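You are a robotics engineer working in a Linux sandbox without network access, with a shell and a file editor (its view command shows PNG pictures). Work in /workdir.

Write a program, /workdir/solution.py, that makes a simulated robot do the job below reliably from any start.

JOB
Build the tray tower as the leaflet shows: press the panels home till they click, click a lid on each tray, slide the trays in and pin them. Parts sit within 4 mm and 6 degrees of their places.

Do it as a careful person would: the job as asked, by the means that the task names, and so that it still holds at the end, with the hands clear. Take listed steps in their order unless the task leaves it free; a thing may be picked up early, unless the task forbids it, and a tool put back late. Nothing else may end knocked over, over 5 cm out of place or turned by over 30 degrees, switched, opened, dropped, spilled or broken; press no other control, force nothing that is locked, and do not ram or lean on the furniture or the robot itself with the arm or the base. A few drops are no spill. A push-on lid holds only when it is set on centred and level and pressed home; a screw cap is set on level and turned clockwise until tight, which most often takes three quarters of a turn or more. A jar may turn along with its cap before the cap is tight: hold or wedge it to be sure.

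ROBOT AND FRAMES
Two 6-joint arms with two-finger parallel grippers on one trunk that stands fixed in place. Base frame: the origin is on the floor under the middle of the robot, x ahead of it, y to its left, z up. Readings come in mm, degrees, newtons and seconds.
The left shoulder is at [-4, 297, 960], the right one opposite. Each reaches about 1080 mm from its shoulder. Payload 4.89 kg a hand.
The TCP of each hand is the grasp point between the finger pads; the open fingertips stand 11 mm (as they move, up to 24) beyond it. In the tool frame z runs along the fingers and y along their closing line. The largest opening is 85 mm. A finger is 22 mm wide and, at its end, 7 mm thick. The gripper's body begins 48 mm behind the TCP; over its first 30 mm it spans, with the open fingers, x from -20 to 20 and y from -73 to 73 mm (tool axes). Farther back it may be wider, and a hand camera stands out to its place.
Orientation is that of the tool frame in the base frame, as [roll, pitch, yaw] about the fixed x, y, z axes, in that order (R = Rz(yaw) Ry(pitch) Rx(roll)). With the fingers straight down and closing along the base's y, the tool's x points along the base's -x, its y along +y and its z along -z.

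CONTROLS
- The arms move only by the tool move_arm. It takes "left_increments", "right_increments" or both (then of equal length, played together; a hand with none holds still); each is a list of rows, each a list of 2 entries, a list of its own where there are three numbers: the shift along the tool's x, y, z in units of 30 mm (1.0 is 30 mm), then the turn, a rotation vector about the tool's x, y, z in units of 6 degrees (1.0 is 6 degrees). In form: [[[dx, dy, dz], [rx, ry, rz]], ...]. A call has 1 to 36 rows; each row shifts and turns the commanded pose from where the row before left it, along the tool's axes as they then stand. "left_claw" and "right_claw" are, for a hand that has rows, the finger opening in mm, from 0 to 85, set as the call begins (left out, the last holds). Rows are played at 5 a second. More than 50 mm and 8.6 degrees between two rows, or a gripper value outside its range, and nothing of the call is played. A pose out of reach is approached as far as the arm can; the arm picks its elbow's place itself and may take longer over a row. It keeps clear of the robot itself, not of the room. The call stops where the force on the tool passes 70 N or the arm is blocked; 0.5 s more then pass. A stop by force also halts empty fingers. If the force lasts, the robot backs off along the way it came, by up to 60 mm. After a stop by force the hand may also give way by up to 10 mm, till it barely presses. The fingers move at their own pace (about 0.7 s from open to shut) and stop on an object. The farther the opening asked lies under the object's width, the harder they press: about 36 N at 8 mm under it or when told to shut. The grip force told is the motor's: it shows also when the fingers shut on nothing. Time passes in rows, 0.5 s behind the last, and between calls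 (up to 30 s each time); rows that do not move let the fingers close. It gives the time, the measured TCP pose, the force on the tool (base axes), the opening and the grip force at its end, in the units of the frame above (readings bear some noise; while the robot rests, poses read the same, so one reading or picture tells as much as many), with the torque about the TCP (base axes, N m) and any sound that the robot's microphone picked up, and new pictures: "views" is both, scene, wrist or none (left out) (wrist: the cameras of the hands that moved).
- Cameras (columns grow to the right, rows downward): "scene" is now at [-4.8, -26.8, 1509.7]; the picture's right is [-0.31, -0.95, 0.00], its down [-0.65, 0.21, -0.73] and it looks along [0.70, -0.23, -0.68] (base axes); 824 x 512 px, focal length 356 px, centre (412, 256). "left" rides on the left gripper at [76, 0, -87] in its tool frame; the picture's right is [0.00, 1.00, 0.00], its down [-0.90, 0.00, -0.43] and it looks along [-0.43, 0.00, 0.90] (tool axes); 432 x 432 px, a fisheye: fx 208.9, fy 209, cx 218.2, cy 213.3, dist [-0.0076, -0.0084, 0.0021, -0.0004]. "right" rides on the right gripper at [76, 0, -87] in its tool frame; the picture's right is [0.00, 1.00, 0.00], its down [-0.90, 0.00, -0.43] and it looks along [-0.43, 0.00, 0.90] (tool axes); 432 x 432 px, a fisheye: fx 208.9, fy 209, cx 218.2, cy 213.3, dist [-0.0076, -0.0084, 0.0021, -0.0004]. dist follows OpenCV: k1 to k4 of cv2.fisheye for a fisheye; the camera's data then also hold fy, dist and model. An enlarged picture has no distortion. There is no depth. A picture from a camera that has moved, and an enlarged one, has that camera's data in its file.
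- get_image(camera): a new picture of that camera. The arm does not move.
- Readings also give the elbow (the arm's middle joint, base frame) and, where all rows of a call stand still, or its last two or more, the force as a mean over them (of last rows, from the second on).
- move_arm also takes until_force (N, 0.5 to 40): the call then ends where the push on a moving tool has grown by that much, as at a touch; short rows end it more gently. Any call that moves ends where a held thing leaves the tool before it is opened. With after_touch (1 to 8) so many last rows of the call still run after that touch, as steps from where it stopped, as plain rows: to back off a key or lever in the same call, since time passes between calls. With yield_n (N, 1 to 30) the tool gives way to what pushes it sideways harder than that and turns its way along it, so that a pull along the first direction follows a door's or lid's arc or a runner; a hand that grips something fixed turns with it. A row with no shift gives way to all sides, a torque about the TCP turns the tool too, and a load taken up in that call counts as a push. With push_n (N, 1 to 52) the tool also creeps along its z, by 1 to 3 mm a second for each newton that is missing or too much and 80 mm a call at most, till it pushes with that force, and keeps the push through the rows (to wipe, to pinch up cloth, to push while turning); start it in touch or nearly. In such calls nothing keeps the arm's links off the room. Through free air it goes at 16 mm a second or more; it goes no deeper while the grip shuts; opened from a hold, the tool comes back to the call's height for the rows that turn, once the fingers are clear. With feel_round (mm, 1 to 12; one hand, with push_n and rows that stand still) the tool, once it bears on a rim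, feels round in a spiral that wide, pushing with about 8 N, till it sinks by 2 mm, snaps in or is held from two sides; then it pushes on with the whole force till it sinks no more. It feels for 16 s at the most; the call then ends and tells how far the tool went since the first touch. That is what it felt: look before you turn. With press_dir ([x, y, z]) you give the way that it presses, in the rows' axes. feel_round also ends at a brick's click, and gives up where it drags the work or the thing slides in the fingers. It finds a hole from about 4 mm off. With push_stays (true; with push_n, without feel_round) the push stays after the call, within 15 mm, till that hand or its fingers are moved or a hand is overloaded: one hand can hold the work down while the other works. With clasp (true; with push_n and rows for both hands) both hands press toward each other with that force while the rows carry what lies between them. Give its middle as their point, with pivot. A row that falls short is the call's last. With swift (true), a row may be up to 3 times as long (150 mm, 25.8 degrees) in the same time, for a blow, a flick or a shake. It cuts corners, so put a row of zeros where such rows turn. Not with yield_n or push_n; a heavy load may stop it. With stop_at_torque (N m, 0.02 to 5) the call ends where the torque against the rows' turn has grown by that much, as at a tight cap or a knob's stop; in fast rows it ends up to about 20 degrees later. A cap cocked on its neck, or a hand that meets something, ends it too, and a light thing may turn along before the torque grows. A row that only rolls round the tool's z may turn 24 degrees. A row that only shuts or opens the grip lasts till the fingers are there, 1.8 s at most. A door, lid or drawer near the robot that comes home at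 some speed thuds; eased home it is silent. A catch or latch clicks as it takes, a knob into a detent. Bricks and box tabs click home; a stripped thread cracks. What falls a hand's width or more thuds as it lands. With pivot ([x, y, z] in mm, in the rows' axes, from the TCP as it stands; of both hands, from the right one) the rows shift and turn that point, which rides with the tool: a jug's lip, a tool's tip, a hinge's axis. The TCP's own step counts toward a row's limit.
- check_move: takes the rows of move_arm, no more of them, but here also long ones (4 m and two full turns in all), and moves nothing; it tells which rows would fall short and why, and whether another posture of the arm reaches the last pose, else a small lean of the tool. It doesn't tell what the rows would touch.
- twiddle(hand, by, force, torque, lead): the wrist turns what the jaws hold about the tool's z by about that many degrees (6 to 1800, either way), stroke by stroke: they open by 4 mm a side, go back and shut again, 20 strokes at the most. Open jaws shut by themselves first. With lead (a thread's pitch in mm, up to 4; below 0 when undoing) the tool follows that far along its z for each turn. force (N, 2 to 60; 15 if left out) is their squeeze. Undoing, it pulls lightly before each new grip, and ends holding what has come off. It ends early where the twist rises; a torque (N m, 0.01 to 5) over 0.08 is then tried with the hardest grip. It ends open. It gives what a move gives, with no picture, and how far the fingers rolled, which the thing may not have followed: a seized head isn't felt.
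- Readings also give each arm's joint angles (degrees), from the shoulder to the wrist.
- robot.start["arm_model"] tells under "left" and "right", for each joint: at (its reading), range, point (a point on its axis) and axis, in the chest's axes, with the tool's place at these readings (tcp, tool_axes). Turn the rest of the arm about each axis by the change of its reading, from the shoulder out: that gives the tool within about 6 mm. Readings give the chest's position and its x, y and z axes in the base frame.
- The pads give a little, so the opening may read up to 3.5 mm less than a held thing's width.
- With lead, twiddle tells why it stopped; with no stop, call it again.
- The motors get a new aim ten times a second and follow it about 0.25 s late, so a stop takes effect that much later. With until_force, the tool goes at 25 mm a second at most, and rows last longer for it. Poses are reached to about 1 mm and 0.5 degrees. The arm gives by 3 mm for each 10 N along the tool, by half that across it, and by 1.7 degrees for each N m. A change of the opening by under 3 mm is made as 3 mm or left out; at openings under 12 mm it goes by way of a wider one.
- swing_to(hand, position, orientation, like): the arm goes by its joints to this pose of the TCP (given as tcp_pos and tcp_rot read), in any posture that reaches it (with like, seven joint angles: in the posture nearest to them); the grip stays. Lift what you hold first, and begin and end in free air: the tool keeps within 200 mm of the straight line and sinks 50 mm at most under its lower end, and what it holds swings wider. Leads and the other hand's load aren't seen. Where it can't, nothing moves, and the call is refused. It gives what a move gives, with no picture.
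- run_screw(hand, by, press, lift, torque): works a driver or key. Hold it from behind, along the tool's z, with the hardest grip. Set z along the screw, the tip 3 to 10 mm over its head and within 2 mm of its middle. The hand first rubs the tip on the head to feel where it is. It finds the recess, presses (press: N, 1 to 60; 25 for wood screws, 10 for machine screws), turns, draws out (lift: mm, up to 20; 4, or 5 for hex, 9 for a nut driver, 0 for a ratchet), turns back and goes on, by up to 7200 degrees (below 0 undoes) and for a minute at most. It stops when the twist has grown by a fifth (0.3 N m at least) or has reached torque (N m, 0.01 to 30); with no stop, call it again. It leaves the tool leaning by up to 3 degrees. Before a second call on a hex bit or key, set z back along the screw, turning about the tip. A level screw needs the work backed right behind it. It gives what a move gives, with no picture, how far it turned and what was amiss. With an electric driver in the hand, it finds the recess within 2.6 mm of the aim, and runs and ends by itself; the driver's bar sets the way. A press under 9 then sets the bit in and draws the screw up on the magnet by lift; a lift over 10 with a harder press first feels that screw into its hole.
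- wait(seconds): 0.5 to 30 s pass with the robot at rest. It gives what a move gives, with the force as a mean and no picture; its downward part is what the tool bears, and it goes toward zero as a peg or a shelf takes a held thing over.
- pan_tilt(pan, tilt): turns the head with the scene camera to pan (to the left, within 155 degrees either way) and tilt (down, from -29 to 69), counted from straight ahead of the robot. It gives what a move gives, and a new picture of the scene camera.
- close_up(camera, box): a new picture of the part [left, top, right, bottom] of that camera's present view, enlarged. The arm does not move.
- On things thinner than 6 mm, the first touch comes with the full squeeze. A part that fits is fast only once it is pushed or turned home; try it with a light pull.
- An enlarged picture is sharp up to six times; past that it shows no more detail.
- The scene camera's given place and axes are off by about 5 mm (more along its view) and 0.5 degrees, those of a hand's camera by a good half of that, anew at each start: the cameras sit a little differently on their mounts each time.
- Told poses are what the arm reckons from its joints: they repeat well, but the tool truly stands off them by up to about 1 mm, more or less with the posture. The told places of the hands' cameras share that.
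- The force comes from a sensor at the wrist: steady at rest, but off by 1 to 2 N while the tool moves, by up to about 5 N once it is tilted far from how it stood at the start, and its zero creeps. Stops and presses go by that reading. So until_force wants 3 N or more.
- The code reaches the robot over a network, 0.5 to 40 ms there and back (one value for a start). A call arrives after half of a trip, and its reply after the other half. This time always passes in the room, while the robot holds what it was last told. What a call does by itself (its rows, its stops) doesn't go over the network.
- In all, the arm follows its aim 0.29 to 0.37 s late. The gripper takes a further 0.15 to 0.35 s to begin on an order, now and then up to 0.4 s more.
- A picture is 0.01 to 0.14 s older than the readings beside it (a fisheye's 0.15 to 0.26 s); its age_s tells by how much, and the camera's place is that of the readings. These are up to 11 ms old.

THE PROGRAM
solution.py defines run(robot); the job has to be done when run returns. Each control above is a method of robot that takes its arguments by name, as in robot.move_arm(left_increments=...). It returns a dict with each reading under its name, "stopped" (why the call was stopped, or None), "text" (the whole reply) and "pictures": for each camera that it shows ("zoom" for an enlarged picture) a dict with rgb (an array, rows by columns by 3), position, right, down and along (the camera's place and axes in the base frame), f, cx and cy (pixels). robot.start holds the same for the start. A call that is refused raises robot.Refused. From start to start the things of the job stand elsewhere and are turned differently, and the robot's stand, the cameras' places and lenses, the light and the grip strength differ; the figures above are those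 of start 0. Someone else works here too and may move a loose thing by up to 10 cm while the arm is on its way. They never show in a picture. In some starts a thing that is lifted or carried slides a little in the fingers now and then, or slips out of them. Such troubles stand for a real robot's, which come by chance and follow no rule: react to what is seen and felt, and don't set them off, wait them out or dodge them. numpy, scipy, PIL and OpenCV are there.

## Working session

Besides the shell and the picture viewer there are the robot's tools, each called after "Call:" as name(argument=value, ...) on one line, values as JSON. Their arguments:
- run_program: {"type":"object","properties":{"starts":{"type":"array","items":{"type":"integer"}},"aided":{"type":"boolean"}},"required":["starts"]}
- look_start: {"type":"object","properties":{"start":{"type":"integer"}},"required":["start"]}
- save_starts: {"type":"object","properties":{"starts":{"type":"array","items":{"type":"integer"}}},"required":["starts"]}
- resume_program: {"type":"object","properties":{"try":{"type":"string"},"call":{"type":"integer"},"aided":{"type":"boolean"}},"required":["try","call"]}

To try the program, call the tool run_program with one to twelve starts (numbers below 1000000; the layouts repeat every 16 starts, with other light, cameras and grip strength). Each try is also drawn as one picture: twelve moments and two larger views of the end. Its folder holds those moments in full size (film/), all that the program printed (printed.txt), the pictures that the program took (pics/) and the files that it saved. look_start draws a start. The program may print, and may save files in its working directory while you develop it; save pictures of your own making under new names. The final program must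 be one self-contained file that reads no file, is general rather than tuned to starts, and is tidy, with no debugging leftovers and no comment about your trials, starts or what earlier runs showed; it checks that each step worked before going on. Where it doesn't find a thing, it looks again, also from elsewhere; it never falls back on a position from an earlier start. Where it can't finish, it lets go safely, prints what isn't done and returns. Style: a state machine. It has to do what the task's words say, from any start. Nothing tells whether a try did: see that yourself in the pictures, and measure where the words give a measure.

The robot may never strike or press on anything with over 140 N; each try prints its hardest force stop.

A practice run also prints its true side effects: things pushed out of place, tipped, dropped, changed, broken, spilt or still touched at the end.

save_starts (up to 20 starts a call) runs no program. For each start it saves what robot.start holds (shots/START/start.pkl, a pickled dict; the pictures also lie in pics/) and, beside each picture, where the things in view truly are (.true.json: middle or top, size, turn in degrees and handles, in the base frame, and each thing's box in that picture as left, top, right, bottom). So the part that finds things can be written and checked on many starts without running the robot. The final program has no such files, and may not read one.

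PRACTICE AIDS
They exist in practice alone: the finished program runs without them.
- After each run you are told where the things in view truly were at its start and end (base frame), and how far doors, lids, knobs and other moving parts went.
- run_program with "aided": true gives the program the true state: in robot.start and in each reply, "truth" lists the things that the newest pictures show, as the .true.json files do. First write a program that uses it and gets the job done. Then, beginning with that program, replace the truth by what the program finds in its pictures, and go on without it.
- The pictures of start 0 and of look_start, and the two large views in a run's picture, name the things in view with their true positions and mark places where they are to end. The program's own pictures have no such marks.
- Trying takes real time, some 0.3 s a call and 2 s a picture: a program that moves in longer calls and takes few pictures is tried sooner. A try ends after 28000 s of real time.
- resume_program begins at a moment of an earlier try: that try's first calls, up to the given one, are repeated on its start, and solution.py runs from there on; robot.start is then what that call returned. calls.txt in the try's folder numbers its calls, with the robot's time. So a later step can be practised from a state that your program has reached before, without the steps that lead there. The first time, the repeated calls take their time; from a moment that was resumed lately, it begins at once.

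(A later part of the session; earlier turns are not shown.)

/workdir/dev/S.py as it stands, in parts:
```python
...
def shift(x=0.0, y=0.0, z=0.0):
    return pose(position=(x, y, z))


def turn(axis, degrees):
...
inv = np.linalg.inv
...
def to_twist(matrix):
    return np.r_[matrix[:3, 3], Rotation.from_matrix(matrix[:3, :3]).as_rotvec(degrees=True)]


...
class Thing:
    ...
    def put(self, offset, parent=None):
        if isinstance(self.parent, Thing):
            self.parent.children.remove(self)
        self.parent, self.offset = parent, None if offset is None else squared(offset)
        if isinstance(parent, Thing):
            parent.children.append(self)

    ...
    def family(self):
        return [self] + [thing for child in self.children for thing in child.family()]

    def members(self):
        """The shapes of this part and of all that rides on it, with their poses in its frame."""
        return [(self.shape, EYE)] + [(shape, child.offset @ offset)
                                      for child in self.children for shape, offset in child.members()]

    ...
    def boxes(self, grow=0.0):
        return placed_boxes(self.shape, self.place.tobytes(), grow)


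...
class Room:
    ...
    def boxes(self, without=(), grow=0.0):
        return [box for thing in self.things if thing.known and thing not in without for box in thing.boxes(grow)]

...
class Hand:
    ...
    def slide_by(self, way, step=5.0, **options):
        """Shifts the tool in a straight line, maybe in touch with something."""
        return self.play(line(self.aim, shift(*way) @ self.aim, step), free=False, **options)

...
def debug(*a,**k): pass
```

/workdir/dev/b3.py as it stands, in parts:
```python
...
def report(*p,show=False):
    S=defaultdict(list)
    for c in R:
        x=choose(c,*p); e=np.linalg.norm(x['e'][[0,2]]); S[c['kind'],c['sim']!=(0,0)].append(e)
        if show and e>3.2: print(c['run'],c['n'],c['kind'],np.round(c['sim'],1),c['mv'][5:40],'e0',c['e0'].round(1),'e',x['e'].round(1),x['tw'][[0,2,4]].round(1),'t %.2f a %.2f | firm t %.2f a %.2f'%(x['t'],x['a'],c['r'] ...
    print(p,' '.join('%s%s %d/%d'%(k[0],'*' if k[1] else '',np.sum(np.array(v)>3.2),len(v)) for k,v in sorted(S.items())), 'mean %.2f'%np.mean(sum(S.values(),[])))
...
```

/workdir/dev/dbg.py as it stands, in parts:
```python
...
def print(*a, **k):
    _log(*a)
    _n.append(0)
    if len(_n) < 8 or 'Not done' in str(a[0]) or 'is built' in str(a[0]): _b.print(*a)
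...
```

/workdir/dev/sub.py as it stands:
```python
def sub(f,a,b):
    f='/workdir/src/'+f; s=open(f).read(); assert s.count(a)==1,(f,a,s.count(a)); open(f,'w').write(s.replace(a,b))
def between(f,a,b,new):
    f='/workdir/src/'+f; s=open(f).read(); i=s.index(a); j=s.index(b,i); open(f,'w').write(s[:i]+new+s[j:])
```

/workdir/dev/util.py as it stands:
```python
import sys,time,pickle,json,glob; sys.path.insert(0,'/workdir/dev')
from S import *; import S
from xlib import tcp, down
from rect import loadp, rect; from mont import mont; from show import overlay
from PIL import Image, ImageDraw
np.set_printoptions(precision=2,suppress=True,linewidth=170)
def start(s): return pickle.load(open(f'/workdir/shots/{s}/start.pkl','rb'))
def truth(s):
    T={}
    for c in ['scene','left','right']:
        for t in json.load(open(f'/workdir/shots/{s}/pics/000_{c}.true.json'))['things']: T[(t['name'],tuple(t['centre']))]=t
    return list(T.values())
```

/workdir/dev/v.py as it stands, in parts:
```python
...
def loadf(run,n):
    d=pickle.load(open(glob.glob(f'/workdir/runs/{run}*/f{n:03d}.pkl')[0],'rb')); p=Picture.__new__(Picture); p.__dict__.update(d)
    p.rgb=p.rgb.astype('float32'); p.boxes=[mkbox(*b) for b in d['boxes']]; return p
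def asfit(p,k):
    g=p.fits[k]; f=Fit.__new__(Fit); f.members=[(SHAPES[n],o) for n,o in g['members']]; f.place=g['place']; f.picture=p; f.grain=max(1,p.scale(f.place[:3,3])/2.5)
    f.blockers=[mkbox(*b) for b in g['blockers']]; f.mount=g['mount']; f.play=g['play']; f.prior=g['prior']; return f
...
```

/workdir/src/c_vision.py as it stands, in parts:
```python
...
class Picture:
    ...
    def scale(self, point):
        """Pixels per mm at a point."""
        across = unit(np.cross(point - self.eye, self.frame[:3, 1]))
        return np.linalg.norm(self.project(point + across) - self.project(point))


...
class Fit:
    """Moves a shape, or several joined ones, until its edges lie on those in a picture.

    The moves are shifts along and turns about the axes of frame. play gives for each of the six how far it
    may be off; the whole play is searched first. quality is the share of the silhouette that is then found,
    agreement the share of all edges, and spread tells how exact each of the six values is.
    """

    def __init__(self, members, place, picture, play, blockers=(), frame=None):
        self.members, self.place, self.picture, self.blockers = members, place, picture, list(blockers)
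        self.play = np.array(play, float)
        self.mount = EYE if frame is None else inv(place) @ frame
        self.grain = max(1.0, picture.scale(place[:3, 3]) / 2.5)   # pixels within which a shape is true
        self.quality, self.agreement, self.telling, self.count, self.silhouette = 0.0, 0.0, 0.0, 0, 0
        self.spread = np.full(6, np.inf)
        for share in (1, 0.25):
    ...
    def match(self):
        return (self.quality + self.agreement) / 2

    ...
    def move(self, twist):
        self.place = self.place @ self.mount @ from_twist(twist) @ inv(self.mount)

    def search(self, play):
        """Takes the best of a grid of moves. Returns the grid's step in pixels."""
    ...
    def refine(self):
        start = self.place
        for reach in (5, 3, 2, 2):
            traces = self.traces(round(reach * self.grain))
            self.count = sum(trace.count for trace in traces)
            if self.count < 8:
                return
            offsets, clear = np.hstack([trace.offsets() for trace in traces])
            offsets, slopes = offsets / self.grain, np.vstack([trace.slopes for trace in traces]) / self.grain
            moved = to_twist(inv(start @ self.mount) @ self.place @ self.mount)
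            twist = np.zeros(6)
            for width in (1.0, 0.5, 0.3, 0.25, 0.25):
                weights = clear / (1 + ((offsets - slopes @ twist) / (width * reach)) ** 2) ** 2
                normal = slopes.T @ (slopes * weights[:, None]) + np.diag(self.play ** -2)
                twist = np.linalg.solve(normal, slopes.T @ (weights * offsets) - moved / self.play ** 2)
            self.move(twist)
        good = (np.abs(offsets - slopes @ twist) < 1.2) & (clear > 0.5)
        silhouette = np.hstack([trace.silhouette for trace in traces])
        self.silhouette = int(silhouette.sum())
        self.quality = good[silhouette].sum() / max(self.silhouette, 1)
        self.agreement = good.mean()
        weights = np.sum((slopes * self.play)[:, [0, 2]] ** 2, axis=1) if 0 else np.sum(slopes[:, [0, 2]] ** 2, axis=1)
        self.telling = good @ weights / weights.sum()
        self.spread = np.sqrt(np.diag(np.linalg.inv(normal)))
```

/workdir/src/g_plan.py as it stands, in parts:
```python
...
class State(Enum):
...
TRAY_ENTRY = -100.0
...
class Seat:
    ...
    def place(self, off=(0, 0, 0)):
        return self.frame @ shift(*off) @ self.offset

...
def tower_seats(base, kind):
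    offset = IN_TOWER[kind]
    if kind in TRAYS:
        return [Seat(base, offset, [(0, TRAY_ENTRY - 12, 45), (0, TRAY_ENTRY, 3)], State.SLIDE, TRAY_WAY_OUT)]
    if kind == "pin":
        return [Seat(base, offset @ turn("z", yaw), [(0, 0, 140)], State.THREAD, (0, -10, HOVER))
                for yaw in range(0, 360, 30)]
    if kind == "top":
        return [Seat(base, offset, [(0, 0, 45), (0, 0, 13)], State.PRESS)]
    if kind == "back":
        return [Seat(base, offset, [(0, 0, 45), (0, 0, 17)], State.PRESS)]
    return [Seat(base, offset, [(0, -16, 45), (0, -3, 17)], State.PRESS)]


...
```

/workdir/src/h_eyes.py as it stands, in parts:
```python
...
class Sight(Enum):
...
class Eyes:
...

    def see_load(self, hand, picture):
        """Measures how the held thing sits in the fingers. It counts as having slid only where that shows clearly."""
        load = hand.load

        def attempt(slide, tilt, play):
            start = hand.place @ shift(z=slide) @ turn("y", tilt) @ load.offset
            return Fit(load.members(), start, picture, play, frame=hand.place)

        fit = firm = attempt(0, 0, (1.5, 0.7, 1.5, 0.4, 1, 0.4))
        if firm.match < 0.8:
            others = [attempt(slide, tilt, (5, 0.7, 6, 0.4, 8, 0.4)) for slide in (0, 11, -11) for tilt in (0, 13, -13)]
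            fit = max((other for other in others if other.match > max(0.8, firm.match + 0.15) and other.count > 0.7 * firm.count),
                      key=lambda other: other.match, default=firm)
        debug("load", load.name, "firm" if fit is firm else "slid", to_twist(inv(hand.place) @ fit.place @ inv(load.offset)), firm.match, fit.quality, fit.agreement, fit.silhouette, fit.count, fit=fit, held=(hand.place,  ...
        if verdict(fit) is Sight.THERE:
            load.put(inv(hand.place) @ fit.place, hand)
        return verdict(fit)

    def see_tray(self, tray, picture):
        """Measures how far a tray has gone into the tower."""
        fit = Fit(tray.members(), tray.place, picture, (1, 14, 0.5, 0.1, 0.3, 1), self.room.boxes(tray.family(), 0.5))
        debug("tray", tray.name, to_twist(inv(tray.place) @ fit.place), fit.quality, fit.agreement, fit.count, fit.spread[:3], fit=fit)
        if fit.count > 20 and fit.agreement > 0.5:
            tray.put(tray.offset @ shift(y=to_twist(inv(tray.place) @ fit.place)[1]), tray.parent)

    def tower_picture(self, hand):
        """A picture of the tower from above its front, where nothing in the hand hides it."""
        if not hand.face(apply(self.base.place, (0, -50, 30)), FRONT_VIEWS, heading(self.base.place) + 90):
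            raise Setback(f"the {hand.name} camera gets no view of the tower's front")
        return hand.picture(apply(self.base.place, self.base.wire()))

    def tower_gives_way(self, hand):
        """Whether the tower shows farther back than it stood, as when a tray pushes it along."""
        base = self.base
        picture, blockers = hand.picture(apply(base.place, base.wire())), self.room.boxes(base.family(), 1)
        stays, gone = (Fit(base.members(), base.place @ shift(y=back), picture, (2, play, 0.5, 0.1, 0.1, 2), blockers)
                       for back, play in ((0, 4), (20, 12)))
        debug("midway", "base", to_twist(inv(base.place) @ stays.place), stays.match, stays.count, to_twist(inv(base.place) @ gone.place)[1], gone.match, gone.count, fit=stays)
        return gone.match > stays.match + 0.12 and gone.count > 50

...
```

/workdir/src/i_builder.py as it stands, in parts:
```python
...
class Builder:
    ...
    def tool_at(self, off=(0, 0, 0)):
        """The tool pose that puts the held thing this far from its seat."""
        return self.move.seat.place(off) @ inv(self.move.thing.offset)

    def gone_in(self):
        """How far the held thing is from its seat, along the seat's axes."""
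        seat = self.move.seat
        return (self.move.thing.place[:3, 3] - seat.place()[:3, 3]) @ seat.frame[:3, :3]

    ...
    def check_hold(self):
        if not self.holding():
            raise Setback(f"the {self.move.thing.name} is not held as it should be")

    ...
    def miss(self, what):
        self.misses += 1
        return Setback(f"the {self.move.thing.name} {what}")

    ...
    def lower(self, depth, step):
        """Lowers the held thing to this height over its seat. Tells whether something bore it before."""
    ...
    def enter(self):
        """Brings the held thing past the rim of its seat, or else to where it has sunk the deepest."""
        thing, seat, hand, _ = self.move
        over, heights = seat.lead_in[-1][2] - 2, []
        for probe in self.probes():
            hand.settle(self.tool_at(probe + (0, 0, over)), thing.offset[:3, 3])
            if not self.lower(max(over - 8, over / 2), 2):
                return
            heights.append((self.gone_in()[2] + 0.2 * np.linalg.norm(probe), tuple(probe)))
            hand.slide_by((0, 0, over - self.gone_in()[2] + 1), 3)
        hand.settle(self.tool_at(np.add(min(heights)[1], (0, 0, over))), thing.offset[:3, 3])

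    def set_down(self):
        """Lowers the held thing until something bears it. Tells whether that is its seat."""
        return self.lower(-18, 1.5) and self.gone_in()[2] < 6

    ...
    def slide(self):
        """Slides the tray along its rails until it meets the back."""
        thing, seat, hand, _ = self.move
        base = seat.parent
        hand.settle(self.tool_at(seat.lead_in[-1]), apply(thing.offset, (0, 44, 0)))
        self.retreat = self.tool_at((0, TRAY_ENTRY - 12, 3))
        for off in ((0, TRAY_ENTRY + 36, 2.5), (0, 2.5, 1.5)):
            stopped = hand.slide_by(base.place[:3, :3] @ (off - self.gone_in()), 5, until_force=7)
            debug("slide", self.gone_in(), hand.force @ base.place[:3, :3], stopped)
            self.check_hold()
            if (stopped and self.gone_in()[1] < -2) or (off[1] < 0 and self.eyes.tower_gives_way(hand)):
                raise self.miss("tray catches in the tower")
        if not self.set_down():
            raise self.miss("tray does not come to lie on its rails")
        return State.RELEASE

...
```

```bash
cd /workdir/dev; cat > b4.py <<'E'
from b3 import *
def choose2(c,wrongw,up):
    r=c['r']; f=r[0]
    def sc(x): return .6*x['t']+.4*x['a']
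    if sc(f)>.92: return f
    def cost(x):
        tw=x['tw'][:3]; d=tw@c['down']; side=np.linalg.norm(tw-d*c['down'])
        wrong=abs(c['lever'])>20 and x['tw'][4]*c['lever']<0
        return .012*(abs(d)*(1 if d>0 else up)+2.5*side)+.02*abs(x['tw'][4])*(wrongw if wrong else 1)
    return max(r,key=lambda x:sc(x)-cost(x)-(.02 if x is not f else 0))
import b3; b3.choose=choose2
for p in ((3,1.5),(1,1.5),(1,1)): b3.report(*p)
A=np.array([(choose2(c,1,1)['a'],choose2(c,1,1)['n']) for c in R]); print(np.percentile(A,[0,1,5,50],axis=0))
print(np.mean([.6*c['r'][0]['t']+.4*c['r'][0]['a']>.92 for c in R if c['sim']==(0,0)]))
E
python3 b4.py; cd ..; for r in runs/016* runs/017*; do echo $r $(grep -c 'left the tool' $r/log.txt); grep -B12 'left the tool' $r/log.txt | grep -E 'move [a-z]|left the tool' | grep -v '^[a-z]' | cut -c1-110; done
```

```text
(3, 1.5) back 2/20 back* 3/20 base 0/3 base* 0/3 handle 0/74 handle* 3/74 lid 0/75 lid* 0/75 pin 0/9 pin* 0/9 side 0/42 side* 0/42 top 0/18 top* 0/18 tray 0/14 tray* 0/14 mean 1.00
(1, 1.5) back 2/20 back* 3/20 base 0/3 base* 0/3 handle 0/74 handle* 3/74 lid 0/75 lid* 0/75 pin 0/9 pin* 0/9 side 0/42 side* 0/42 top 0/18 top* 0/18 tray 0/14 tray* 0/14 mean 1.00
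(1, 1) back 2/20 back* 4/20 base 0/3 base* 0/3 handle 0/74 handle* 3/74 lid 0/75 lid* 0/75 pin 0/9 pin* 0/9 side 0/42 side* 0/42 top 0/18 top* 0/18 tray 0/14 tray* 0/14 mean 1.04
[[ 0.47 40.  ]
 [ 0.65 46.  ]
 [ 0.77 49.  ]
 [ 0.92 84.  ]]
0.45098039215686275
runs/016_start32 0
runs/016_start33 0
runs/016_start35 3
   move red None right (30, 36, 53, 6.0, False) 24.00 30.00 
     * move_arm stopped in row 8 (right hand): the held thing left the tool; the commanded pose is now the mea
   move red base right (20, 26, 40, 3.0, False) 21.43 20.00 
     * move_arm stopped in row 6 (right hand): the held thing left the tool; the commanded pose is now the mea
   move blue None right (10, 54, 68, 1.0, False) 30.00 21.72 
     * move_arm stopped in row 7 (right hand): the held thing left the tool; the commanded pose is now the mea
runs/016_start36 0
runs/016_start37 0
runs/016_start38 0
runs/016_start39 0
runs/016_start40 0
runs/017_start36 0
runs/017_start41 0
runs/017_start42 0
runs/017_start43 0
runs/017_start44 5
   move top base right (0, 14, 31, 0.0, False) 30.00 24.00 
     * move_arm stopped in row 9 (right hand): the held thing left the tool; the commanded pose is now the mea
   move red base right (40, 26, 40, 5.0, False) 18.29 24.00 
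     * move_arm stopped in row 7 (right hand): the held thing left the tool; the commanded pose is now the mea
   move red base right (40, 26, 40, 5.0, False) 17.89 24.00 
     * move_arm stopped in row 8 (right hand): the held thing left the tool; the commanded pose is now the mea
runs/017_start45 0
runs/017_start46 0
runs/017_start47 1
   move back base left (0, 6, 24, 0.0, False) 30.00 30.00 
     * move_arm stopped in row 7 (left hand): the held thing left the tool; the commanded pose is now the meas
runs/017_start48 0
runs/017_start49 0
runs/017_start50 0
runs/017_start51 2
   move back base right (0, 6, 24, 0.0, False) 30.00 30.00 
     * move_arm stopped in row 7 (right hand): the held thing left the tool; the commanded pose is now the mea
```

```bash
cd /workdir; for r in runs/016_start35 runs/017_start44 runs/017_start51 runs/017_start47; do echo $r; grep -E '^   move |left the tool|^[a-z]' $r/log.txt | grep -v 'cannot find' | cut -c1-130; done
```

```text
runs/016_start35
   move back base right (0, 6, 24, 0.0, False) 30.00 30.00 
   move purple base right (0, 6, 24, 0.0, False) 30.00 30.00 
   move teal base right (0, 6, 24, 0.0, False) 30.00 30.00 
   move top base right (0, 14, 31, 0.0, False) 30.00 24.00 
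   move lid 1 green right (0, 12, 29, 0.0, False) 15.75 20.00 
   move green base right (25, 26, 40, 3.5, False) 19.82 9.08 
   move lid 2 yellow right (0, 12, 29, 0.0, False) 22.86 20.00 
   move yellow base right (15, 26, 40, 2.5, False) 28.00 16.00 
   move lid 4 red right (30, 36, 53, 5.0, False) 30.00 24.00 
   move red None right (30, 36, 53, 6.0, False) 24.00 30.00 
     * move_arm stopped in row 8 (right hand): the held thing left the tool; the commanded pose is now the measured one []
pick: the red does not come up
   move red None right (40, 36, 53, 7.0, False) 20.00 24.32 
   move red base right (20, 26, 40, 3.0, False) 21.43 20.00 
     * move_arm stopped in row 6 (right hand): the held thing left the tool; the commanded pose is now the measured one []
pick: the red does not come up
   move red base right (15, 26, 40, 2.5, False) 17.51 16.00 
   move lid 3 blue right (10, 12, 29, 1.0, False) 30.00 20.00 
   move blue None right (10, 54, 68, 1.0, False) 30.00 21.72 
     * move_arm stopped in row 7 (right hand): the held thing left the tool; the commanded pose is now the measured one []
pick: the blue does not come up
   move blue None right (0, 54, 68, 0.0, False) 15.42 7.50 
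   move blue base right (10, 26, 40, 2.0, False) 30.00 20.00 
   move pin base right (0, 18, 38, 0.0, False) 30.00 16.00 
runs/017_start44
   move back base left (30, 6, 24, 3.0, False) 30.00 26.21 
   move purple base right (10, 6, 24, 1.0, False) 19.61 30.00 
   move teal base left (10, 6, 24, 1.0, False) 29.17 26.68 
   move top base right (0, 14, 31, 0.0, False) 30.00 24.00 
     * move_arm stopped in row 9 (right hand): the held thing left the tool; the commanded pose is now the measured one ['heard: t
carry: the right hand was stopped on its way: stopped in row 9 (right hand): the held thing left the tool; the commanded pose is n
   move top base right (0, 14, 31, 0.0, False) 30.00 24.00 
   move lid 1 green right (10, 36, 53, 3.0, False) 21.45 20.00 
   move green base right (35, 26, 40, 4.5, False) 5.88 20.00 
   move lid 4 yellow right (0, 12, 29, 0.0, False) 24.48 20.00 
   move yellow None right (0, 54, 68, 0.0, False) 30.00 20.00 
   move yellow base right (15, 26, 40, 2.5, False) 23.58 16.00 
   move lid 3 red right (30, 36, 53, 5.0, False) 28.56 21.16 
   move red None right (30, 36, 53, 6.0, False) 21.70 8.82 
   move red base right (40, 26, 40, 5.0, False) 18.29 24.00 
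     * move_arm stopped in row 7 (right hand): the held thing left the tool; the commanded pose is now the measured one ['heard: t
carry: the right hand was stopped on its way: stopped in row 7 (right hand): the held thing left the tool; the commanded pose is n
   move red base right (40, 26, 40, 5.0, False) 17.89 24.00 
     * move_arm stopped in row 8 (right hand): the held thing left the tool; the commanded pose is now the measured one []
pick: the red does not come up
   move red base right (35, 26, 40, 4.5, False) 9.52 20.00 
   move lid 2 None right (30, 12, 38, 12.0, True) 18.84 23.13 
   move lid 2 blue right (30, 12, 29, 3.0, False) 22.84 24.00 
   move blue base right (10, 26, 40, 2.0, False) 24.31 20.00 
   move pin base right (0, 18, 38, 0.0, False) 30.00 16.00 
runs/017_start51
   move back base right (0, 6, 24, 0.0, False) 30.00 30.00 
     * move_arm stopped in row 7 (right hand): the held thing left the tool; the commanded pose is now the measured one ['heard: t
carry: the right hand was stopped on its way: stopped in row 7 (right hand): the held thing left the tool; the commanded pose is n
runs/017_start47
   move back base left (0, 6, 24, 0.0, False) 30.00 30.00 
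     * move_arm stopped in row 7 (left hand): the held thing left the tool; the commanded pose is now the measured one []
pick: the back does not come up
   move back base left (0, 6, 24, 0.0, False) 28.92 30.00 
pick: the back is not where it was
```

```bash
cd /workdir/dev; cat > e1.py <<'E'
from sub import *
sub('c_vision.py','''        weights = np.sum((slopes * self.play)[:, [0, 2]] ** 2, axis=1) if 0 else np.sum(slopes[:, [0, 2]] ** 2, axis=1)
''','''        weights = slopes[:, 0] ** 2 + slopes[:, 2] ** 2
''')
sub('c_vision.py','''    may be off; the whole play is searched first. quality is the share of the silhouette that is then found,
    agreement the share of all edges, and spread tells how exact each of the six values is.
''','''    may be off; the whole play is searched first. quality is the share of the silhouette that is then found,
    agreement the share of all edges, and telling that of the edges which a shift along x or z would move.
    spread tells how exact each of the six values is.
''')
between('h_eyes.py','    def see_load(','    def see_tray(','''    def see_load(self, hand, picture):
        """Measures how the held thing sits in the fingers. It counts as having slid only where that shows clearly."""
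        load, pads = hand.load, hand.place @ shift(z=10)
        down = -pads[2, :3] * (1, 0, 1)
        blockers = self.room.boxes(load.family(), 1)

        def attempt(drop, tilt, play):
            start = pads @ shift(*(drop * down)) @ turn("y", tilt) @ inv(pads) @ load.place
            return Fit(load.members(), start, picture, play, blockers, hand.place)

        def clearness(fit):
            return 0.6 * fit.telling + 0.4 * fit.agreement

        def mark(fit):
            twist = to_twist(inv(pads) @ fit.place @ inv(load.place) @ pads)
            drop = twist[:3] @ down
            way = max(drop, -1.5 * drop) + 2.5 * np.linalg.norm(twist[:3] - drop * down)
            return clearness(fit) - 0.012 * way - 0.02 * abs(twist[4]) - 0.02 * (fit is not firm)

        fit = firm = attempt(0, 0, (1.5, 0.7, 1.5, 0.4, 1, 0.4))
        if clearness(firm) < 0.92:
            fit = max([firm] + [attempt(drop, tilt, (2, 0.7, 3, 0.4, 2.5, 0.4))
                                for drop in (0, 5, 10, -5, -10) for tilt in (0, 4, 8, -4, -8)], key=mark)
        debug("load", load.name, "firm" if fit is firm else "slid", to_twist(inv(hand.place) @ fit.place @ inv(load.offset)), clearness(firm), clearness(fit), fit.agreement, fit.count, fit=fit, held=(hand.place, load.offset))
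        if fit.count < 20:
            return Sight.HIDDEN
        if fit.agreement < 0.45:
            return Sight.DOUBTFUL
        load.put(inv(hand.place) @ fit.place, hand)
        return Sight.THERE

''')
E
python3 e1.py; cd ..; grep -n 'midway' runs/017_start43/log.txt | cut -c1-160; grep -h 'midway' runs/01[67]*/log.txt | awk '{print $(NF-5),$(NF-4),$(NF-3),$(NF-2),$(NF-1)}' | sort -n | head -20
```

```text
185:   midway base [ 0.03  2.23  0.2  -0.    0.   -0.17] 0.73 100 13.73 0.44 88 #33.0
244:   midway base [ 0.14  0.9  -0.1  -0.    0.    0.04] 0.90 102 18.04 0.78 47 #46.0
303:   midway base [ 0.23 -0.78  0.14  0.    0.   -0.03] 0.54 123 13.99 0.77 121 #59.0
313:   midway base [ 0.13 -0.86 -0.08  0.01  0.   -0.06] 0.52 127 14.04 0.79 102 #63.0
323:   midway base [ 0.28 -0.67  0.23 -0.01  0.    0.08] 0.50 124 14.02 0.80 96 #67.0
360:   midway base [-0.14  0.59  0.48 -0.01 -0.02  0.07] 0.86 438 20.93 0.76 376 #75.0
402:   midway base [-0.16 -0.49  0.06  0.   -0.01  0.04] 0.53 136 11.01 0.80 100 #85.0
412:   midway base [ 0.09 -0.65  0.09 -0.   -0.01 -0.02] 0.54 137 10.80 0.81 109 #89.0
422:   midway base [-0.22 -0.38  0.11  0.   -0.01  0.  ] 0.71 140 10.81 0.81 113 #93.0
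0.40 81 [0.27 0.77 0.42]
0.46 65 [0.24 0.49 0.31]
0.50 124 14.02 0.80 96
0.51 73 [0.16 0.65 0.33]
0.52 127 14.04 0.79 102
0.53 136 11.01 0.80 100
0.54 123 13.99 0.77 121
0.54 137 10.80 0.81 109
0.54 91 [0.22 0.76 0.29]
0.56 176 [0.12 0.39 0.13]
0.59 32 [0.25 0.58 0.39]
0.63 123 [0.15 0.26 0.24]
0.63 97 [0.26 0.34 0.35]
0.64 89 [0.19 0.51 0.27]
0.67 254 [0.1 0.39 0.09]
0.68 92 [0.28 0.36 0.36]
0.69 32 [0.25 0.52 0.38]
0.69 93 31.34 0.12 94
0.71 140 10.81 0.81 113
0.71 80 -0.51 0.59 82
```

```bash
cd /workdir/dev; python3 v.py 017_start43 59 85 33 46 75 93; grep -h 'midway' ../runs/017*/log.txt | awk '{print $(NF-5),$(NF-4),$(NF-3),$(NF-2),$(NF-1)}' | sort -n | head -50 | column -c 200
```

```text
bash: column: command not found
```

View /workdir/m0.png

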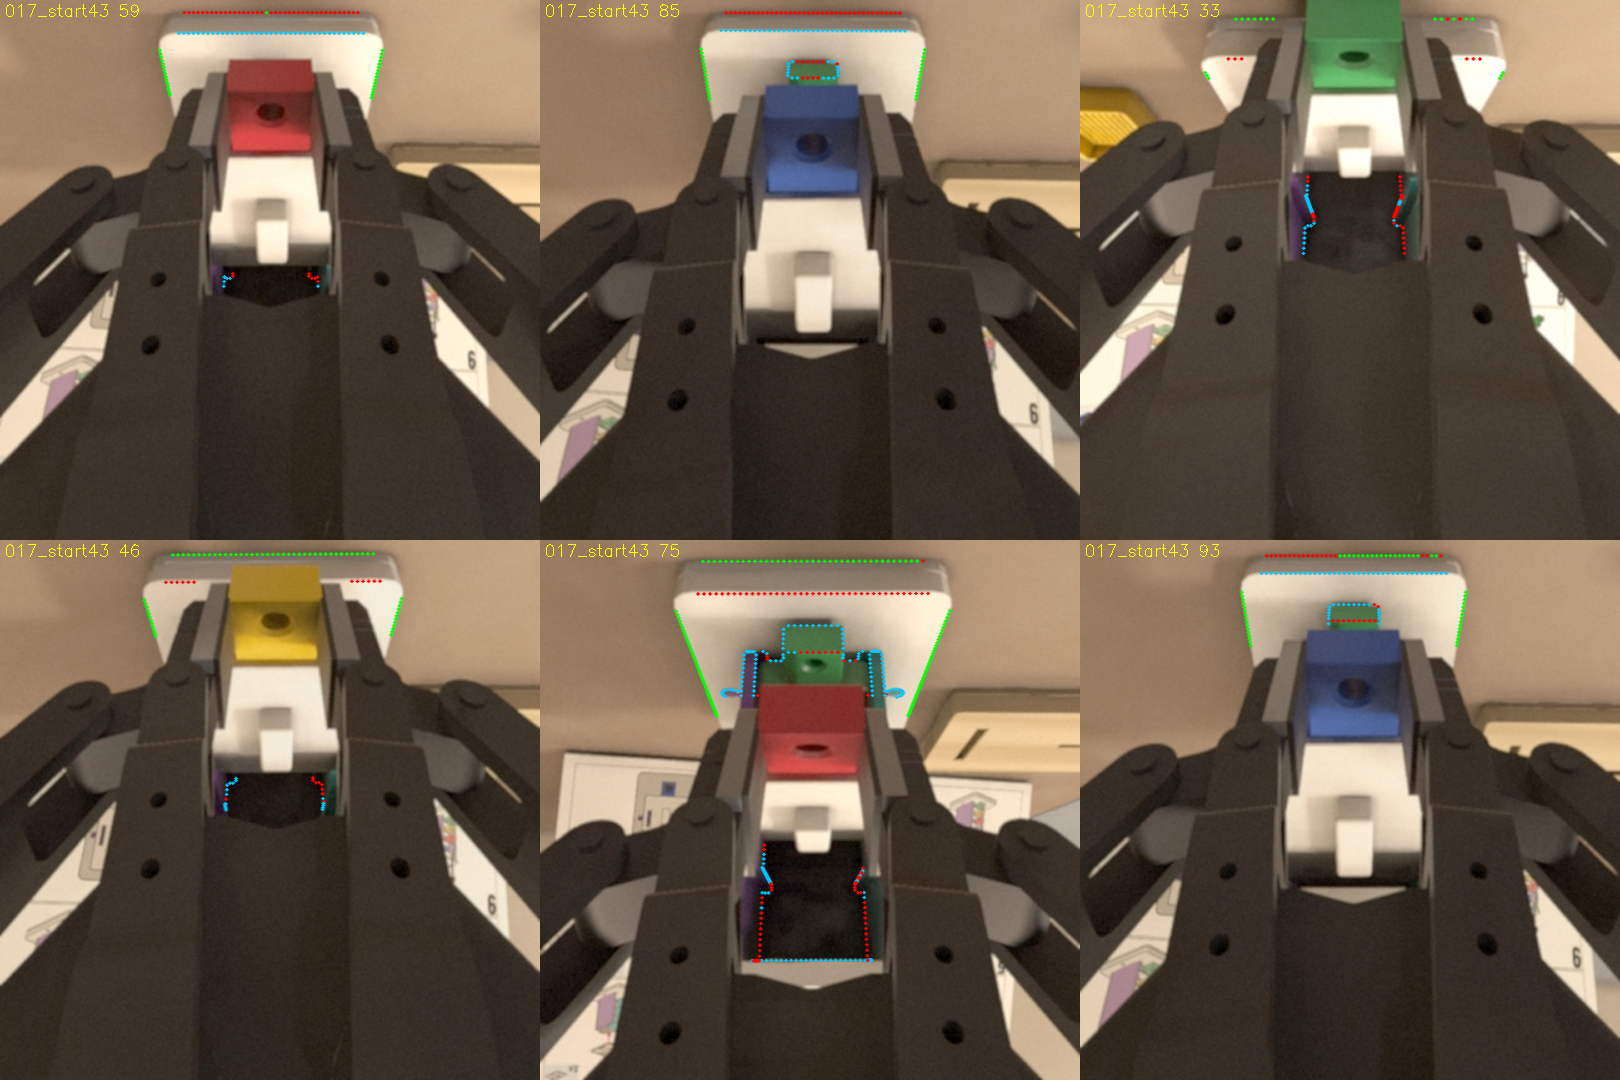

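```bash
cd /workdir/dev; cat > mid.py <<'E'
from v import *
import re
from multiprocessing import Pool
J=[]
for r in sorted(glob.glob('/workdir/runs/017*')):
    for l in open(r+'/log.txt'):
        if l.startswith('   midway'): J.append((r.split('/')[-1],int(re.search(r'#(\d+)',l)[1])))
def job(j):
    p=loadf(*j); f=asfit(p,0); o=[]
    for pushed in (0,25):
        P=f.prior@shift(y=-pushed)
        for back,play in ((0,2.5),(25,4)):
            g=Fit(f.members,P@shift(y=back),p,(1.5,play,.5,.1,.1,1.5),f.blockers); o+=[g.agreement,g.quality,g.count,to_twist(inv(P)@g.place)[1]]
    return j,o
with Pool(2) as P:
    for j,o in P.map(job,J): print(j[0][-2:],j[1],'stay: a%.2f q%.2f n%d y%.1f / a%.2f q%.2f n%d y%.1f    pushed: a%.2f q%.2f n%d y%.1f / a%.2f q%.2f n%d y%.1f'%tuple(o))
E
python3 mid.py
```

```text
36 32 stay: a0.67 q1.00 n222 y1.9 / a0.56 q0.81 n209 y12.8    pushed: a0.61 q0.72 n171 y-2.4 / a0.67 q1.00 n222 y26.9
36 42 stay: a0.78 q1.00 n81 y0.8 / a0.40 q0.00 n20 y25.0    pushed: a0.51 q0.53 n39 y-0.0 / a0.78 q1.00 n81 y25.8
36 55 stay: a0.92 q1.00 n154 y-0.0 / a0.40 q0.37 n130 y17.0    pushed: a0.35 q0.62 n157 y1.6 / a0.92 q1.00 n154 y25.0
36 70 stay: a1.00 q1.00 n127 y0.6 / a0.34 q0.29 n94 y18.5    pushed: a0.19 q0.71 n180 y2.7 / a1.00 q1.00 n127 y25.6
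41 39 stay: a0.63 q1.00 n118 y1.1 / a0.44 q0.00 n97 y23.9    pushed: a0.59 q0.49 n115 y-3.5 / a0.63 q1.00 n118 y26.1
41 49 stay: a0.80 q1.00 n138 y0.8 / a0.51 q1.00 n82 y19.4    pushed: a0.62 q0.62 n92 y0.2 / a0.80 q1.00 n138 y25.8
41 62 stay: a0.75 q1.00 n205 y0.7 / a0.36 q0.39 n193 y22.1    pushed: a0.27 q0.74 n220 y1.4 / a0.75 q1.00 n205 y25.7
41 75 stay: a0.90 q1.00 n186 y-0.3 / a0.35 q0.36 n144 y20.1    pushed: a0.27 q0.74 n218 y4.0 / a0.88 q1.00 n184 y24.9
42 38 stay: a0.60 q0.81 n80 y-0.1 / a0.37 q0.00 n112 y20.1    pushed: a0.35 q0.14 n75 y-1.5 / a0.59 q0.81 n80 y24.9
42 52 stay: a0.69 q1.00 n134 y0.1 / a0.49 q0.73 n75 y20.6    pushed: a0.56 q0.60 n96 y-0.5 / a0.69 q1.00 n134 y25.1
42 65 stay: a0.89 q0.91 n123 y-0.1 / a0.19 q0.24 n90 y22.8    pushed: a0.37 q0.67 n97 y2.1 / a0.89 q0.91 n123 y24.9
42 78 stay: a0.95 q0.92 n146 y0.2 / a0.29 q0.30 n100 y18.9    pushed: a0.26 q0.69 n203 y1.3 / a0.95 q0.92 n146 y25.2
43 33 stay: a0.53 q0.85 n102 y2.0 / a0.48 q0.00 n90 y24.3    pushed: a0.46 q0.39 n97 y-0.9 / a0.54 q0.90 n101 y27.3
43 46 stay: a0.80 q1.00 n102 y0.9 / a0.55 q1.00 n47 y18.1    pushed: a0.64 q0.60 n73 y0.2 / a0.80 q1.00 n102 y25.9
43 59 stay: a0.63 q0.46 n123 y-0.8 / a0.29 q0.22 n80 y25.0    pushed: a0.42 q0.71 n85 y2.8 / a0.63 q0.46 n123 y24.2
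43 63 stay: a0.59 q0.44 n127 y-0.8 / a0.20 q0.25 n84 y22.6    pushed: a0.42 q0.69 n85 y1.5 / a0.59 q0.44 n127 y24.1
43 67 stay: a0.57 q0.43 n124 y-0.7 / a0.18 q0.22 n78 y22.9    pushed: a0.40 q0.67 n84 y0.2 / a0.57 q0.43 n124 y24.3
43 75 stay: a0.72 q0.99 n425 y0.6 / a0.52 q1.00 n380 y20.9    pushed: a0.44 q0.87 n412 y3.6 / a0.72 q0.99 n425 y25.6
43 85 stay: a0.63 q0.43 n136 y-0.5 / a0.33 q0.29 n94 y17.8    pushed: a0.19 q0.68 n195 y0.4 / a0.63 q0.43 n136 y24.5
43 89 stay: a0.64 q0.44 n137 y-0.6 / a0.33 q0.29 n94 y17.6    pushed: a0.22 q0.68 n207 y0.2 / a0.64 q0.44 n137 y24.3
43 93 stay: a0.76 q0.66 n140 y-0.4 / a0.33 q0.32 n96 y17.7    pushed: a0.20 q0.65 n219 y-1.1 / a0.76 q0.66 n140 y24.6
44 39 stay: a0.69 q1.00 n183 y2.0 / a0.43 q0.45 n173 y16.9    pushed: a0.68 q0.59 n160 y0.5 / a0.69 q1.00 n183 y27.0
44 52 stay: a0.84 q1.00 n86 y0.4 / a0.23 q0.00 n30 y25.0    pushed: a0.52 q0.56 n48 y0.0 / a0.84 q1.00 n86 y25.4
44 69 stay: a0.72 q1.00 n439 y0.8 / a0.49 q1.00 n405 y21.6    pushed: a0.37 q0.85 n415 y0.7 / a0.72 q1.00 n439 y25.8
44 82 stay: a0.95 q0.91 n133 y-0.4 / a0.36 q0.29 n95 y17.1    pushed: a0.24 q0.73 n165 y5.7 / a0.95 q0.91 n133 y24.6
46 33 stay: a0.73 q1.00 n181 y0.9 / a0.42 q0.30 n157 y24.1    pushed: a0.57 q0.58 n160 y-0.1 / a0.73 q1.00 n181 y25.9
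46 43 stay: a0.82 q1.00 n83 y0.7 / a0.14 q0.00 n28 y25.1    pushed: a0.47 q0.55 n45 y0.0 / a0.82 q1.00 n83 y25.8
46 56 stay: a0.90 q1.00 n126 y-0.5 / a0.22 q0.21 n64 y31.9    pushed: a0.43 q0.71 n93 y2.8 / a0.91 q1.00 n127 y24.4
46 66 stay: a1.00 q1.00 n134 y0.5 / a0.20 q0.11 n83 y29.8    pushed: a0.19 q0.66 n186 y2.2 / a1.00 q1.00 n134 y25.5
48 49 stay: a0.59 q1.00 n197 y1.6 / a0.42 q0.72 n183 y16.1    pushed: a0.63 q0.69 n171 y-0.2 / a0.59 q1.00 n197 y26.6
48 59 stay: a0.85 q1.00 n106 y0.6 / a0.25 q0.60 n40 y24.6    pushed: a0.63 q0.60 n73 y0.3 / a0.85 q1.00 n106 y25.6
48 72 stay: a0.88 q1.00 n147 y0.4 / a0.25 q0.22 n97 y27.2    pushed: a0.36 q0.68 n136 y3.5 / a0.88 q1.00 n147 y25.4
48 86 stay: a0.96 q1.00 n159 y0.1 / a0.27 q0.32 n112 y18.8    pushed: a0.28 q0.69 n222 y0.2 / a0.96 q1.00 n159 y25.1
49 32 stay: a0.53 q1.00 n91 y1.0 / a0.06 q0.00 n95 y24.6    pushed: a0.45 q0.00 n98 y-3.0 / a0.53 q1.00 n91 y26.0
49 42 stay: a0.74 q0.92 n84 y0.1 / a0.18 q0.00 n22 y25.0    pushed: a0.57 q0.57 n40 y0.0 / a0.73 q0.92 n84 y25.1
49 55 stay: a0.82 q0.84 n130 y-0.3 / a0.27 q0.28 n86 y23.8    pushed: a0.42 q0.69 n86 y2.5 / a0.82 q0.84 n130 y24.7
49 65 stay: a0.88 q0.96 n185 y1.2 / a0.31 q0.40 n133 y19.0    pushed: a0.24 q0.68 n278 y-1.7 / a0.88 q0.96 n185 y26.2
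50 32 stay: a0.50 q1.00 n100 y0.2 / a0.38 q0.00 n89 y24.1    pushed: a0.45 q0.18 n102 y-3.2 / a0.50 q1.00 n100 y25.3
50 42 stay: a0.77 q1.00 n101 y0.3 / a0.32 q1.00 n41 y25.0    pushed: a0.58 q0.62 n66 y-0.0 / a0.77 q1.00 n101 y25.3
50 55 stay: a0.83 q0.90 n143 y-0.1 / a0.20 q0.22 n95 y27.8    pushed: a0.45 q0.72 n109 y3.1 / a0.83 q0.90 n143 y24.9
50 65 stay: a0.92 q0.90 n157 y0.1 / a0.29 q0.32 n133 y18.5    pushed: a0.25 q0.69 n209 y0.8 / a0.92 q0.90 n157 y25.1
```

```bash
cd /workdir/dev; cat > flip.py <<'E'
from v import *
import re
from multiprocessing import Pool
J=[]
for r in sorted(glob.glob('/workdir/runs/017*')):
    k=0
    for l in open(r+'/log.txt'):
        if re.match(r'   (locate top|locate base|cal )',l) and k<25: J.append((r.split('/')[-1],)+tuple(map(int,re.search(r'#(\d+)\.(\d+)',l).groups()))); k+=1
def job(j):
    p=loadf(*j[:2]); f=asfit(p,j[2]); o=[]
    if len(f.members)>1: return None
    kind=p.fits[j[2]]['members'][0][0]; c=4.5 if kind=='top' else 0
    for P in (f.prior,f.prior@shift(y=c)@turn('z',180)@shift(y=-c)):
        g=Fit(f.members,P,p,f.play,f.blockers); o+=[g.agreement,g.quality,g.count]
    return j,kind,p.scale(f.prior[:3,3]),o
with Pool(2) as P:
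    R=[r for r in P.map(job,J) if r and r[3][2]>20]
for j,kind,s,o in sorted(R,key=lambda r:(r[1],r[3][0]-r[3][3])):
    if o[0]-o[3]<.08 or (kind=='top' and s>1.5): print(j[0][-2:],j[1],kind,'%.2f'%s,'a%.2f q%.2f n%d / a%.2f q%.2f n%d'%tuple(o))
print(len(R))
E
python3 flip.py
```

```text
47 14 base 0.65 a0.68 q1.00 n348 / a1.00 q1.00 n348
47 16 base 0.64 a0.69 q0.95 n403 / a0.98 q0.95 n403
47 18 base 0.55 a0.61 q0.74 n386 / a0.89 q0.74 n342
47 15 base 0.63 a0.83 q0.89 n168 / a0.96 q0.89 n227
47 17 base 0.43 a0.98 q1.00 n44 / a0.98 q1.00 n41
45 22 top 4.00 a0.78 q1.00 n208 / a1.00 q1.00 n200
47 6 top 0.54 a0.71 q0.73 n270 / a0.87 q0.73 n270
47 11 top 0.64 a0.85 q1.00 n270 / a1.00 q1.00 n270
45 7 top 0.63 a0.85 q1.00 n241 / a1.00 q1.00 n241
47 13 top 0.60 a0.85 q1.00 n241 / a1.00 q1.00 n241
47 7 top 0.56 a0.86 q1.00 n270 / a1.00 q1.00 n270
45 9 top 0.60 a0.73 q0.69 n133 / a0.85 q0.68 n115
45 6 top 0.54 a0.77 q0.77 n270 / a0.89 q0.77 n270
47 12 top 0.40 a0.74 q0.70 n258 / a0.84 q0.69 n258
47 10 top 0.56 a0.85 q1.00 n270 / a0.94 q0.88 n270
47 14 top 0.59 a0.58 q0.15 n78 / a0.65 q1.00 n49
51 13 top 0.48 a0.60 q0.11 n149 / a0.58 q0.11 n175
51 7 top 0.41 a0.83 q0.69 n264 / a0.79 q0.70 n264
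44 6 top 0.74 a0.98 q1.00 n171 / a0.93 q1.00 n148
49 6 top 0.49 a0.86 q0.77 n270 / a0.81 q0.88 n270
51 11 top 0.38 a0.77 q0.60 n134 / a0.71 q0.60 n153
44 27 top 4.02 a1.00 q1.00 n206 / a0.83 q1.00 n194
44 25 top 4.03 a1.00 q1.00 n206 / a0.82 q1.00 n194
46 21 top 3.98 a1.00 q1.00 n205 / a0.82 q1.00 n192
42 20 top 4.02 a1.00 q1.00 n206 / a0.82 q1.00 n196
43 21 top 3.98 a1.00 q1.00 n208 / a0.81 q1.00 n200
49 20 top 3.99 a1.00 q1.00 n207 / a0.81 q1.00 n199
36 20 top 3.46 a1.00 q1.00 n233 / a0.80 q1.00 n233
50 20 top 3.98 a1.00 q1.00 n208 / a0.81 q0.99 n200
41 21 top 4.00 a1.00 q1.00 n212 / a0.80 q1.00 n208
48 31 top 3.90 a1.00 q1.00 n216 / a0.79 q1.00 n216
174
```

```bash
cd /workdir; awk '/-- CARRY/{buf=""} {buf=buf"\n"$0} /-- RELEASE/{n=gsub(/down/,"down",buf); if(n>14) print FILENAME, buf}' runs/017*/log.txt | cut -c1-220 | head -120
```

```text
runs/017_start42/log.txt 
   -- CARRY 80.00 
   load back firm [ 0.84  0.15 -1.48  0.06 -0.03  0.24] 0.80 0.83 0.77 103 198 TRUE-prior [-0.6  0.3  3.1] -fit [-1.4  0.3  4.6] tilt 0 0.40 #9.0
   locate base [-0.59  0.26  0.32 -0.13] 1.00 1.00 159 [0.06 0.09 0.07] #9.1
   load back firm [ 0.85  0.98 -3.14  0.38 -0.12  0.27] 0.76 0.77 0.74 141 172 TRUE-prior [-1.2  0.   5.1] -fit [-1.9 -0.5  8.3] tilt 0 0.60 #10.0
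   locate base [0.22 0.29 0.07 0.04] 1.00 1.00 160 [0.06 0.08 0.07] #10.1
   -- PRESS 89.30 
   down [ 0.16  0.19 10.56] [-0.2  0.4  0.5] 
     * move_arm None ['heard: snap']
   down [ 0.95 -0.04  9.25] [-1.7  0.8  6.2] 
   down [-0.41 -0.63 10.86] [-0.1  0.1  2.3] 
   down [-0.3  -0.31  9.46] [-1.3 -0.6  8.2] 
   down [ 2.37 -0.67 11.17] [-0.3  0.8  3.4] 
   down [ 0.89  0.8  11.68] [-0.8  0.8  2. ] 
   down [1.1  0.15 9.47] [-0.1  2.2  7.5] 
   down [-0.12 -2.02 11.27] [0.2 0.8 1.5] 
   down [-0.12 -1.84  9.26] [-0.6  0.5  8. ] 
   down [-2.91 -0.67 11.57] [ 0.1 -0.2  0.8] 
   down [-2.73 -0.66  9.37] [-0.5  1.5  6.6] 
   down [ 2.73  0.53 10.86] [-0.1  0.6  1. ] 
   down [ 2.46 -0.32  9.36] [-0.7  0.2  7.9] 
   down [-0.64  2.15 11.26] [0.6 0.5 0.8] 
   down [-0.87  1.65  9.17] [-1.9  0.9  7.9] 
   down [ 0.34 -2.47 10.46] [0.5 0.2 2.6] 
   down [-3.95  0.13 11.16] [-0.4 -0.1  1.4] 
   down [-4.34 -0.27  9.26] [-0.6  0.   7.9] 
   down [ 3.35 -0.3  10.86] [0.2 0.7 1.7] 
   down [ 2.97 -0.61  9.36] [0.1 0.  7.4] 
   home [-0.05  0.16 15.26] [-0.6  0.2 -3.8] 
   -- RELEASE 183.20 
```

```bash
cd /workdir/dev; cat > e2.py <<'E'
from sub import *
sub('h_eyes.py','''(2, play, 0.5, 0.1, 0.1, 2), blockers)
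                       for back, play in ((0, 4), (20, 12)))''','''(1.5, play, 0.5, 0.1, 0.1, 1.5), blockers)
                       for back, play in ((0, 2.5), (25, 4)))''')
sub('g_plan.py','(0, TRAY_ENTRY, 3)], State.SLIDE','(0, TRAY_ENTRY, 7)], State.SLIDE')
between('i_builder.py','''        self.retreat = self.tool_at((0, TRAY_ENTRY - 12, 3))''','''        if not self.set_down():
            raise self.miss("tray does''','''        self.retreat = self.tool_at((0, TRAY_ENTRY - 12, 4))
        for along, height in ((TRAY_ENTRY + 20, 7), (TRAY_ENTRY + 36, 2.5), (2.5, 1.5)):
            stopped = hand.slide_by(base.place[:3, :3] @ ((0, along, height) - self.gone_in()), 5, until_force=7)
            debug("slide", self.gone_in(), hand.force @ base.place[:3, :3], stopped)
            self.check_hold()
            if (stopped and self.gone_in()[1] < -2) or (along == TRAY_ENTRY + 36 and self.eyes.tower_gives_way(hand)):
                raise self.miss("tray catches in the tower")
''')
sub('i_builder.py','''        over, heights = seat.lead_in[-1][2] - 2, []
''','''        over, heights, clicks = seat.lead_in[-1][2] - 2, [], self.link.clicks
''')
sub('i_builder.py','''            if not self.lower(max(over - 8, over / 2), 2):
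''','''            if not self.lower(max(over - 8, over / 2), 2) or self.link.clicks > clicks:
''')
E
python3 e2.py; python3 - <<'E'
import pickle,glob
d=pickle.load(open('/workdir/runs/017_start47/f010.pkl','rb'))
for t in d['fits'][0]['truth']: print(t)
E
python3 v.py 017_start47 10 11 017_start51 10 11
```

```text
{'name': 'tower base', 'centre': [693.0, 564.0, 749.0], 'size': [120.0, 160.0, 18.0], 'yaw': -42.0, 'tilt': 0, 'foot_top_z': [740.0, 758.0]}
{'name': 'green drill tray', 'centre': [815.0, 270.0, 747.0], 'size': [54.0, 118.0, 14.0], 'yaw': -45.0, 'tilt': 0, 'foot_top_z': [740.0, 754.0]}
{'name': 'yellow drill tray', 'centre': [674.0, 319.0, 747.0], 'size': [54.0, 118.0, 14.0], 'yaw': -1.0, 'tilt': 0, 'foot_top_z': [740.0, 754.0]}
{'name': 'red drill tray', 'centre': [818.0, 146.0, 747.0], 'size': [54.0, 118.0, 14.0], 'yaw': 142.0, 'tilt': 0, 'foot_top_z': [740.0, 754.0]}
{'name': 'blue drill tray', 'centre': [1038.0, 433.0, 747.0], 'size': [54.0, 118.0, 14.0], 'yaw': 50.0, 'tilt': 0, 'foot_top_z': [740.0, 754.0]}
{'name': 'locking pin', 'centre': [392.0, 578.0, 815.0], 'size': [18.0, 18.0, 140.0], 'yaw': -79.0, 'tilt': 0, 'foot_top_z': [745.0, 885.0]}
{'name': 'teal tower side', 'centre': [480.0, 791.0, 822.0], 'size': [11.0, 90.0, 151.0], 'yaw': -30.0, 'tilt': 0, 'foot_top_z': [747.0, 897.0]}
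{'name': 'tower back', 'centre': [556.0, 757.0, 822.0], 'size': [68.0, 6.0, 151.0], 'yaw': -30.0, 'tilt': 7, 'foot_top_z': [747.0, 897.0]}
{'name': 'purple tower side', 'centre': [624.0, 710.0, 822.0], 'size': [11.0, 90.0, 151.0], 'yaw': -30.0, 'tilt': 0, 'foot_top_z': [747.0, 897.0]}
{'name': 'tower top', 'centre': [498.0, 499.0, 754.0], 'size': [83.0, 99.0, 28.0], 'yaw': 113.0, 'tilt': 0, 'foot_top_z': [740.0, 768.0]}
{'name': 'tray lid', 'centre': [873.0, 413.0, 747.0], 'size': [54.0, 88.0, 15.0], 'yaw': -62.0, 'tilt': 0, 'foot_top_z': [740.0, 755.0]}
{'name': 'tray lid', 'centre': [774.0, 451.0, 747.0], 'size': [54.0, 88.0, 15.0], 'yaw': -55.0, 'tilt': 0, 'foot_top_z': [740.0, 755.0]}
{'name': 'tray lid', 'centre': [940.0, 271.0, 747.0], 'size': [54.0, 88.0, 15.0], 'yaw': -18.0, 'tilt': 0, 'foot_top_z': [740.0, 755.0]}
{'name': 'tray lid', 'centre': [599.0, 422.0, 747.0], 'size': [54.0, 88.0, 15.0], 'yaw': -5.0, 'tilt': 0, 'foot_top_z': [740.0, 755.0]}
{'name': 'panel rack', 'centre': [552.0, 750.0, 749.0], 'size': [220.0, 110.0, 18.0], 'yaw': -30.0, 'tilt': 0, 'foot_top_z': [740.0, 758.0]}
{'name': 'pin block', 'centre': [392.0, 578.0, 762.0], 'size': [60.0, 60.0, 45.0], 'yaw': -79.0, 'tilt': 0, 'foot_top_z': [740.0, 785.0]}
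```

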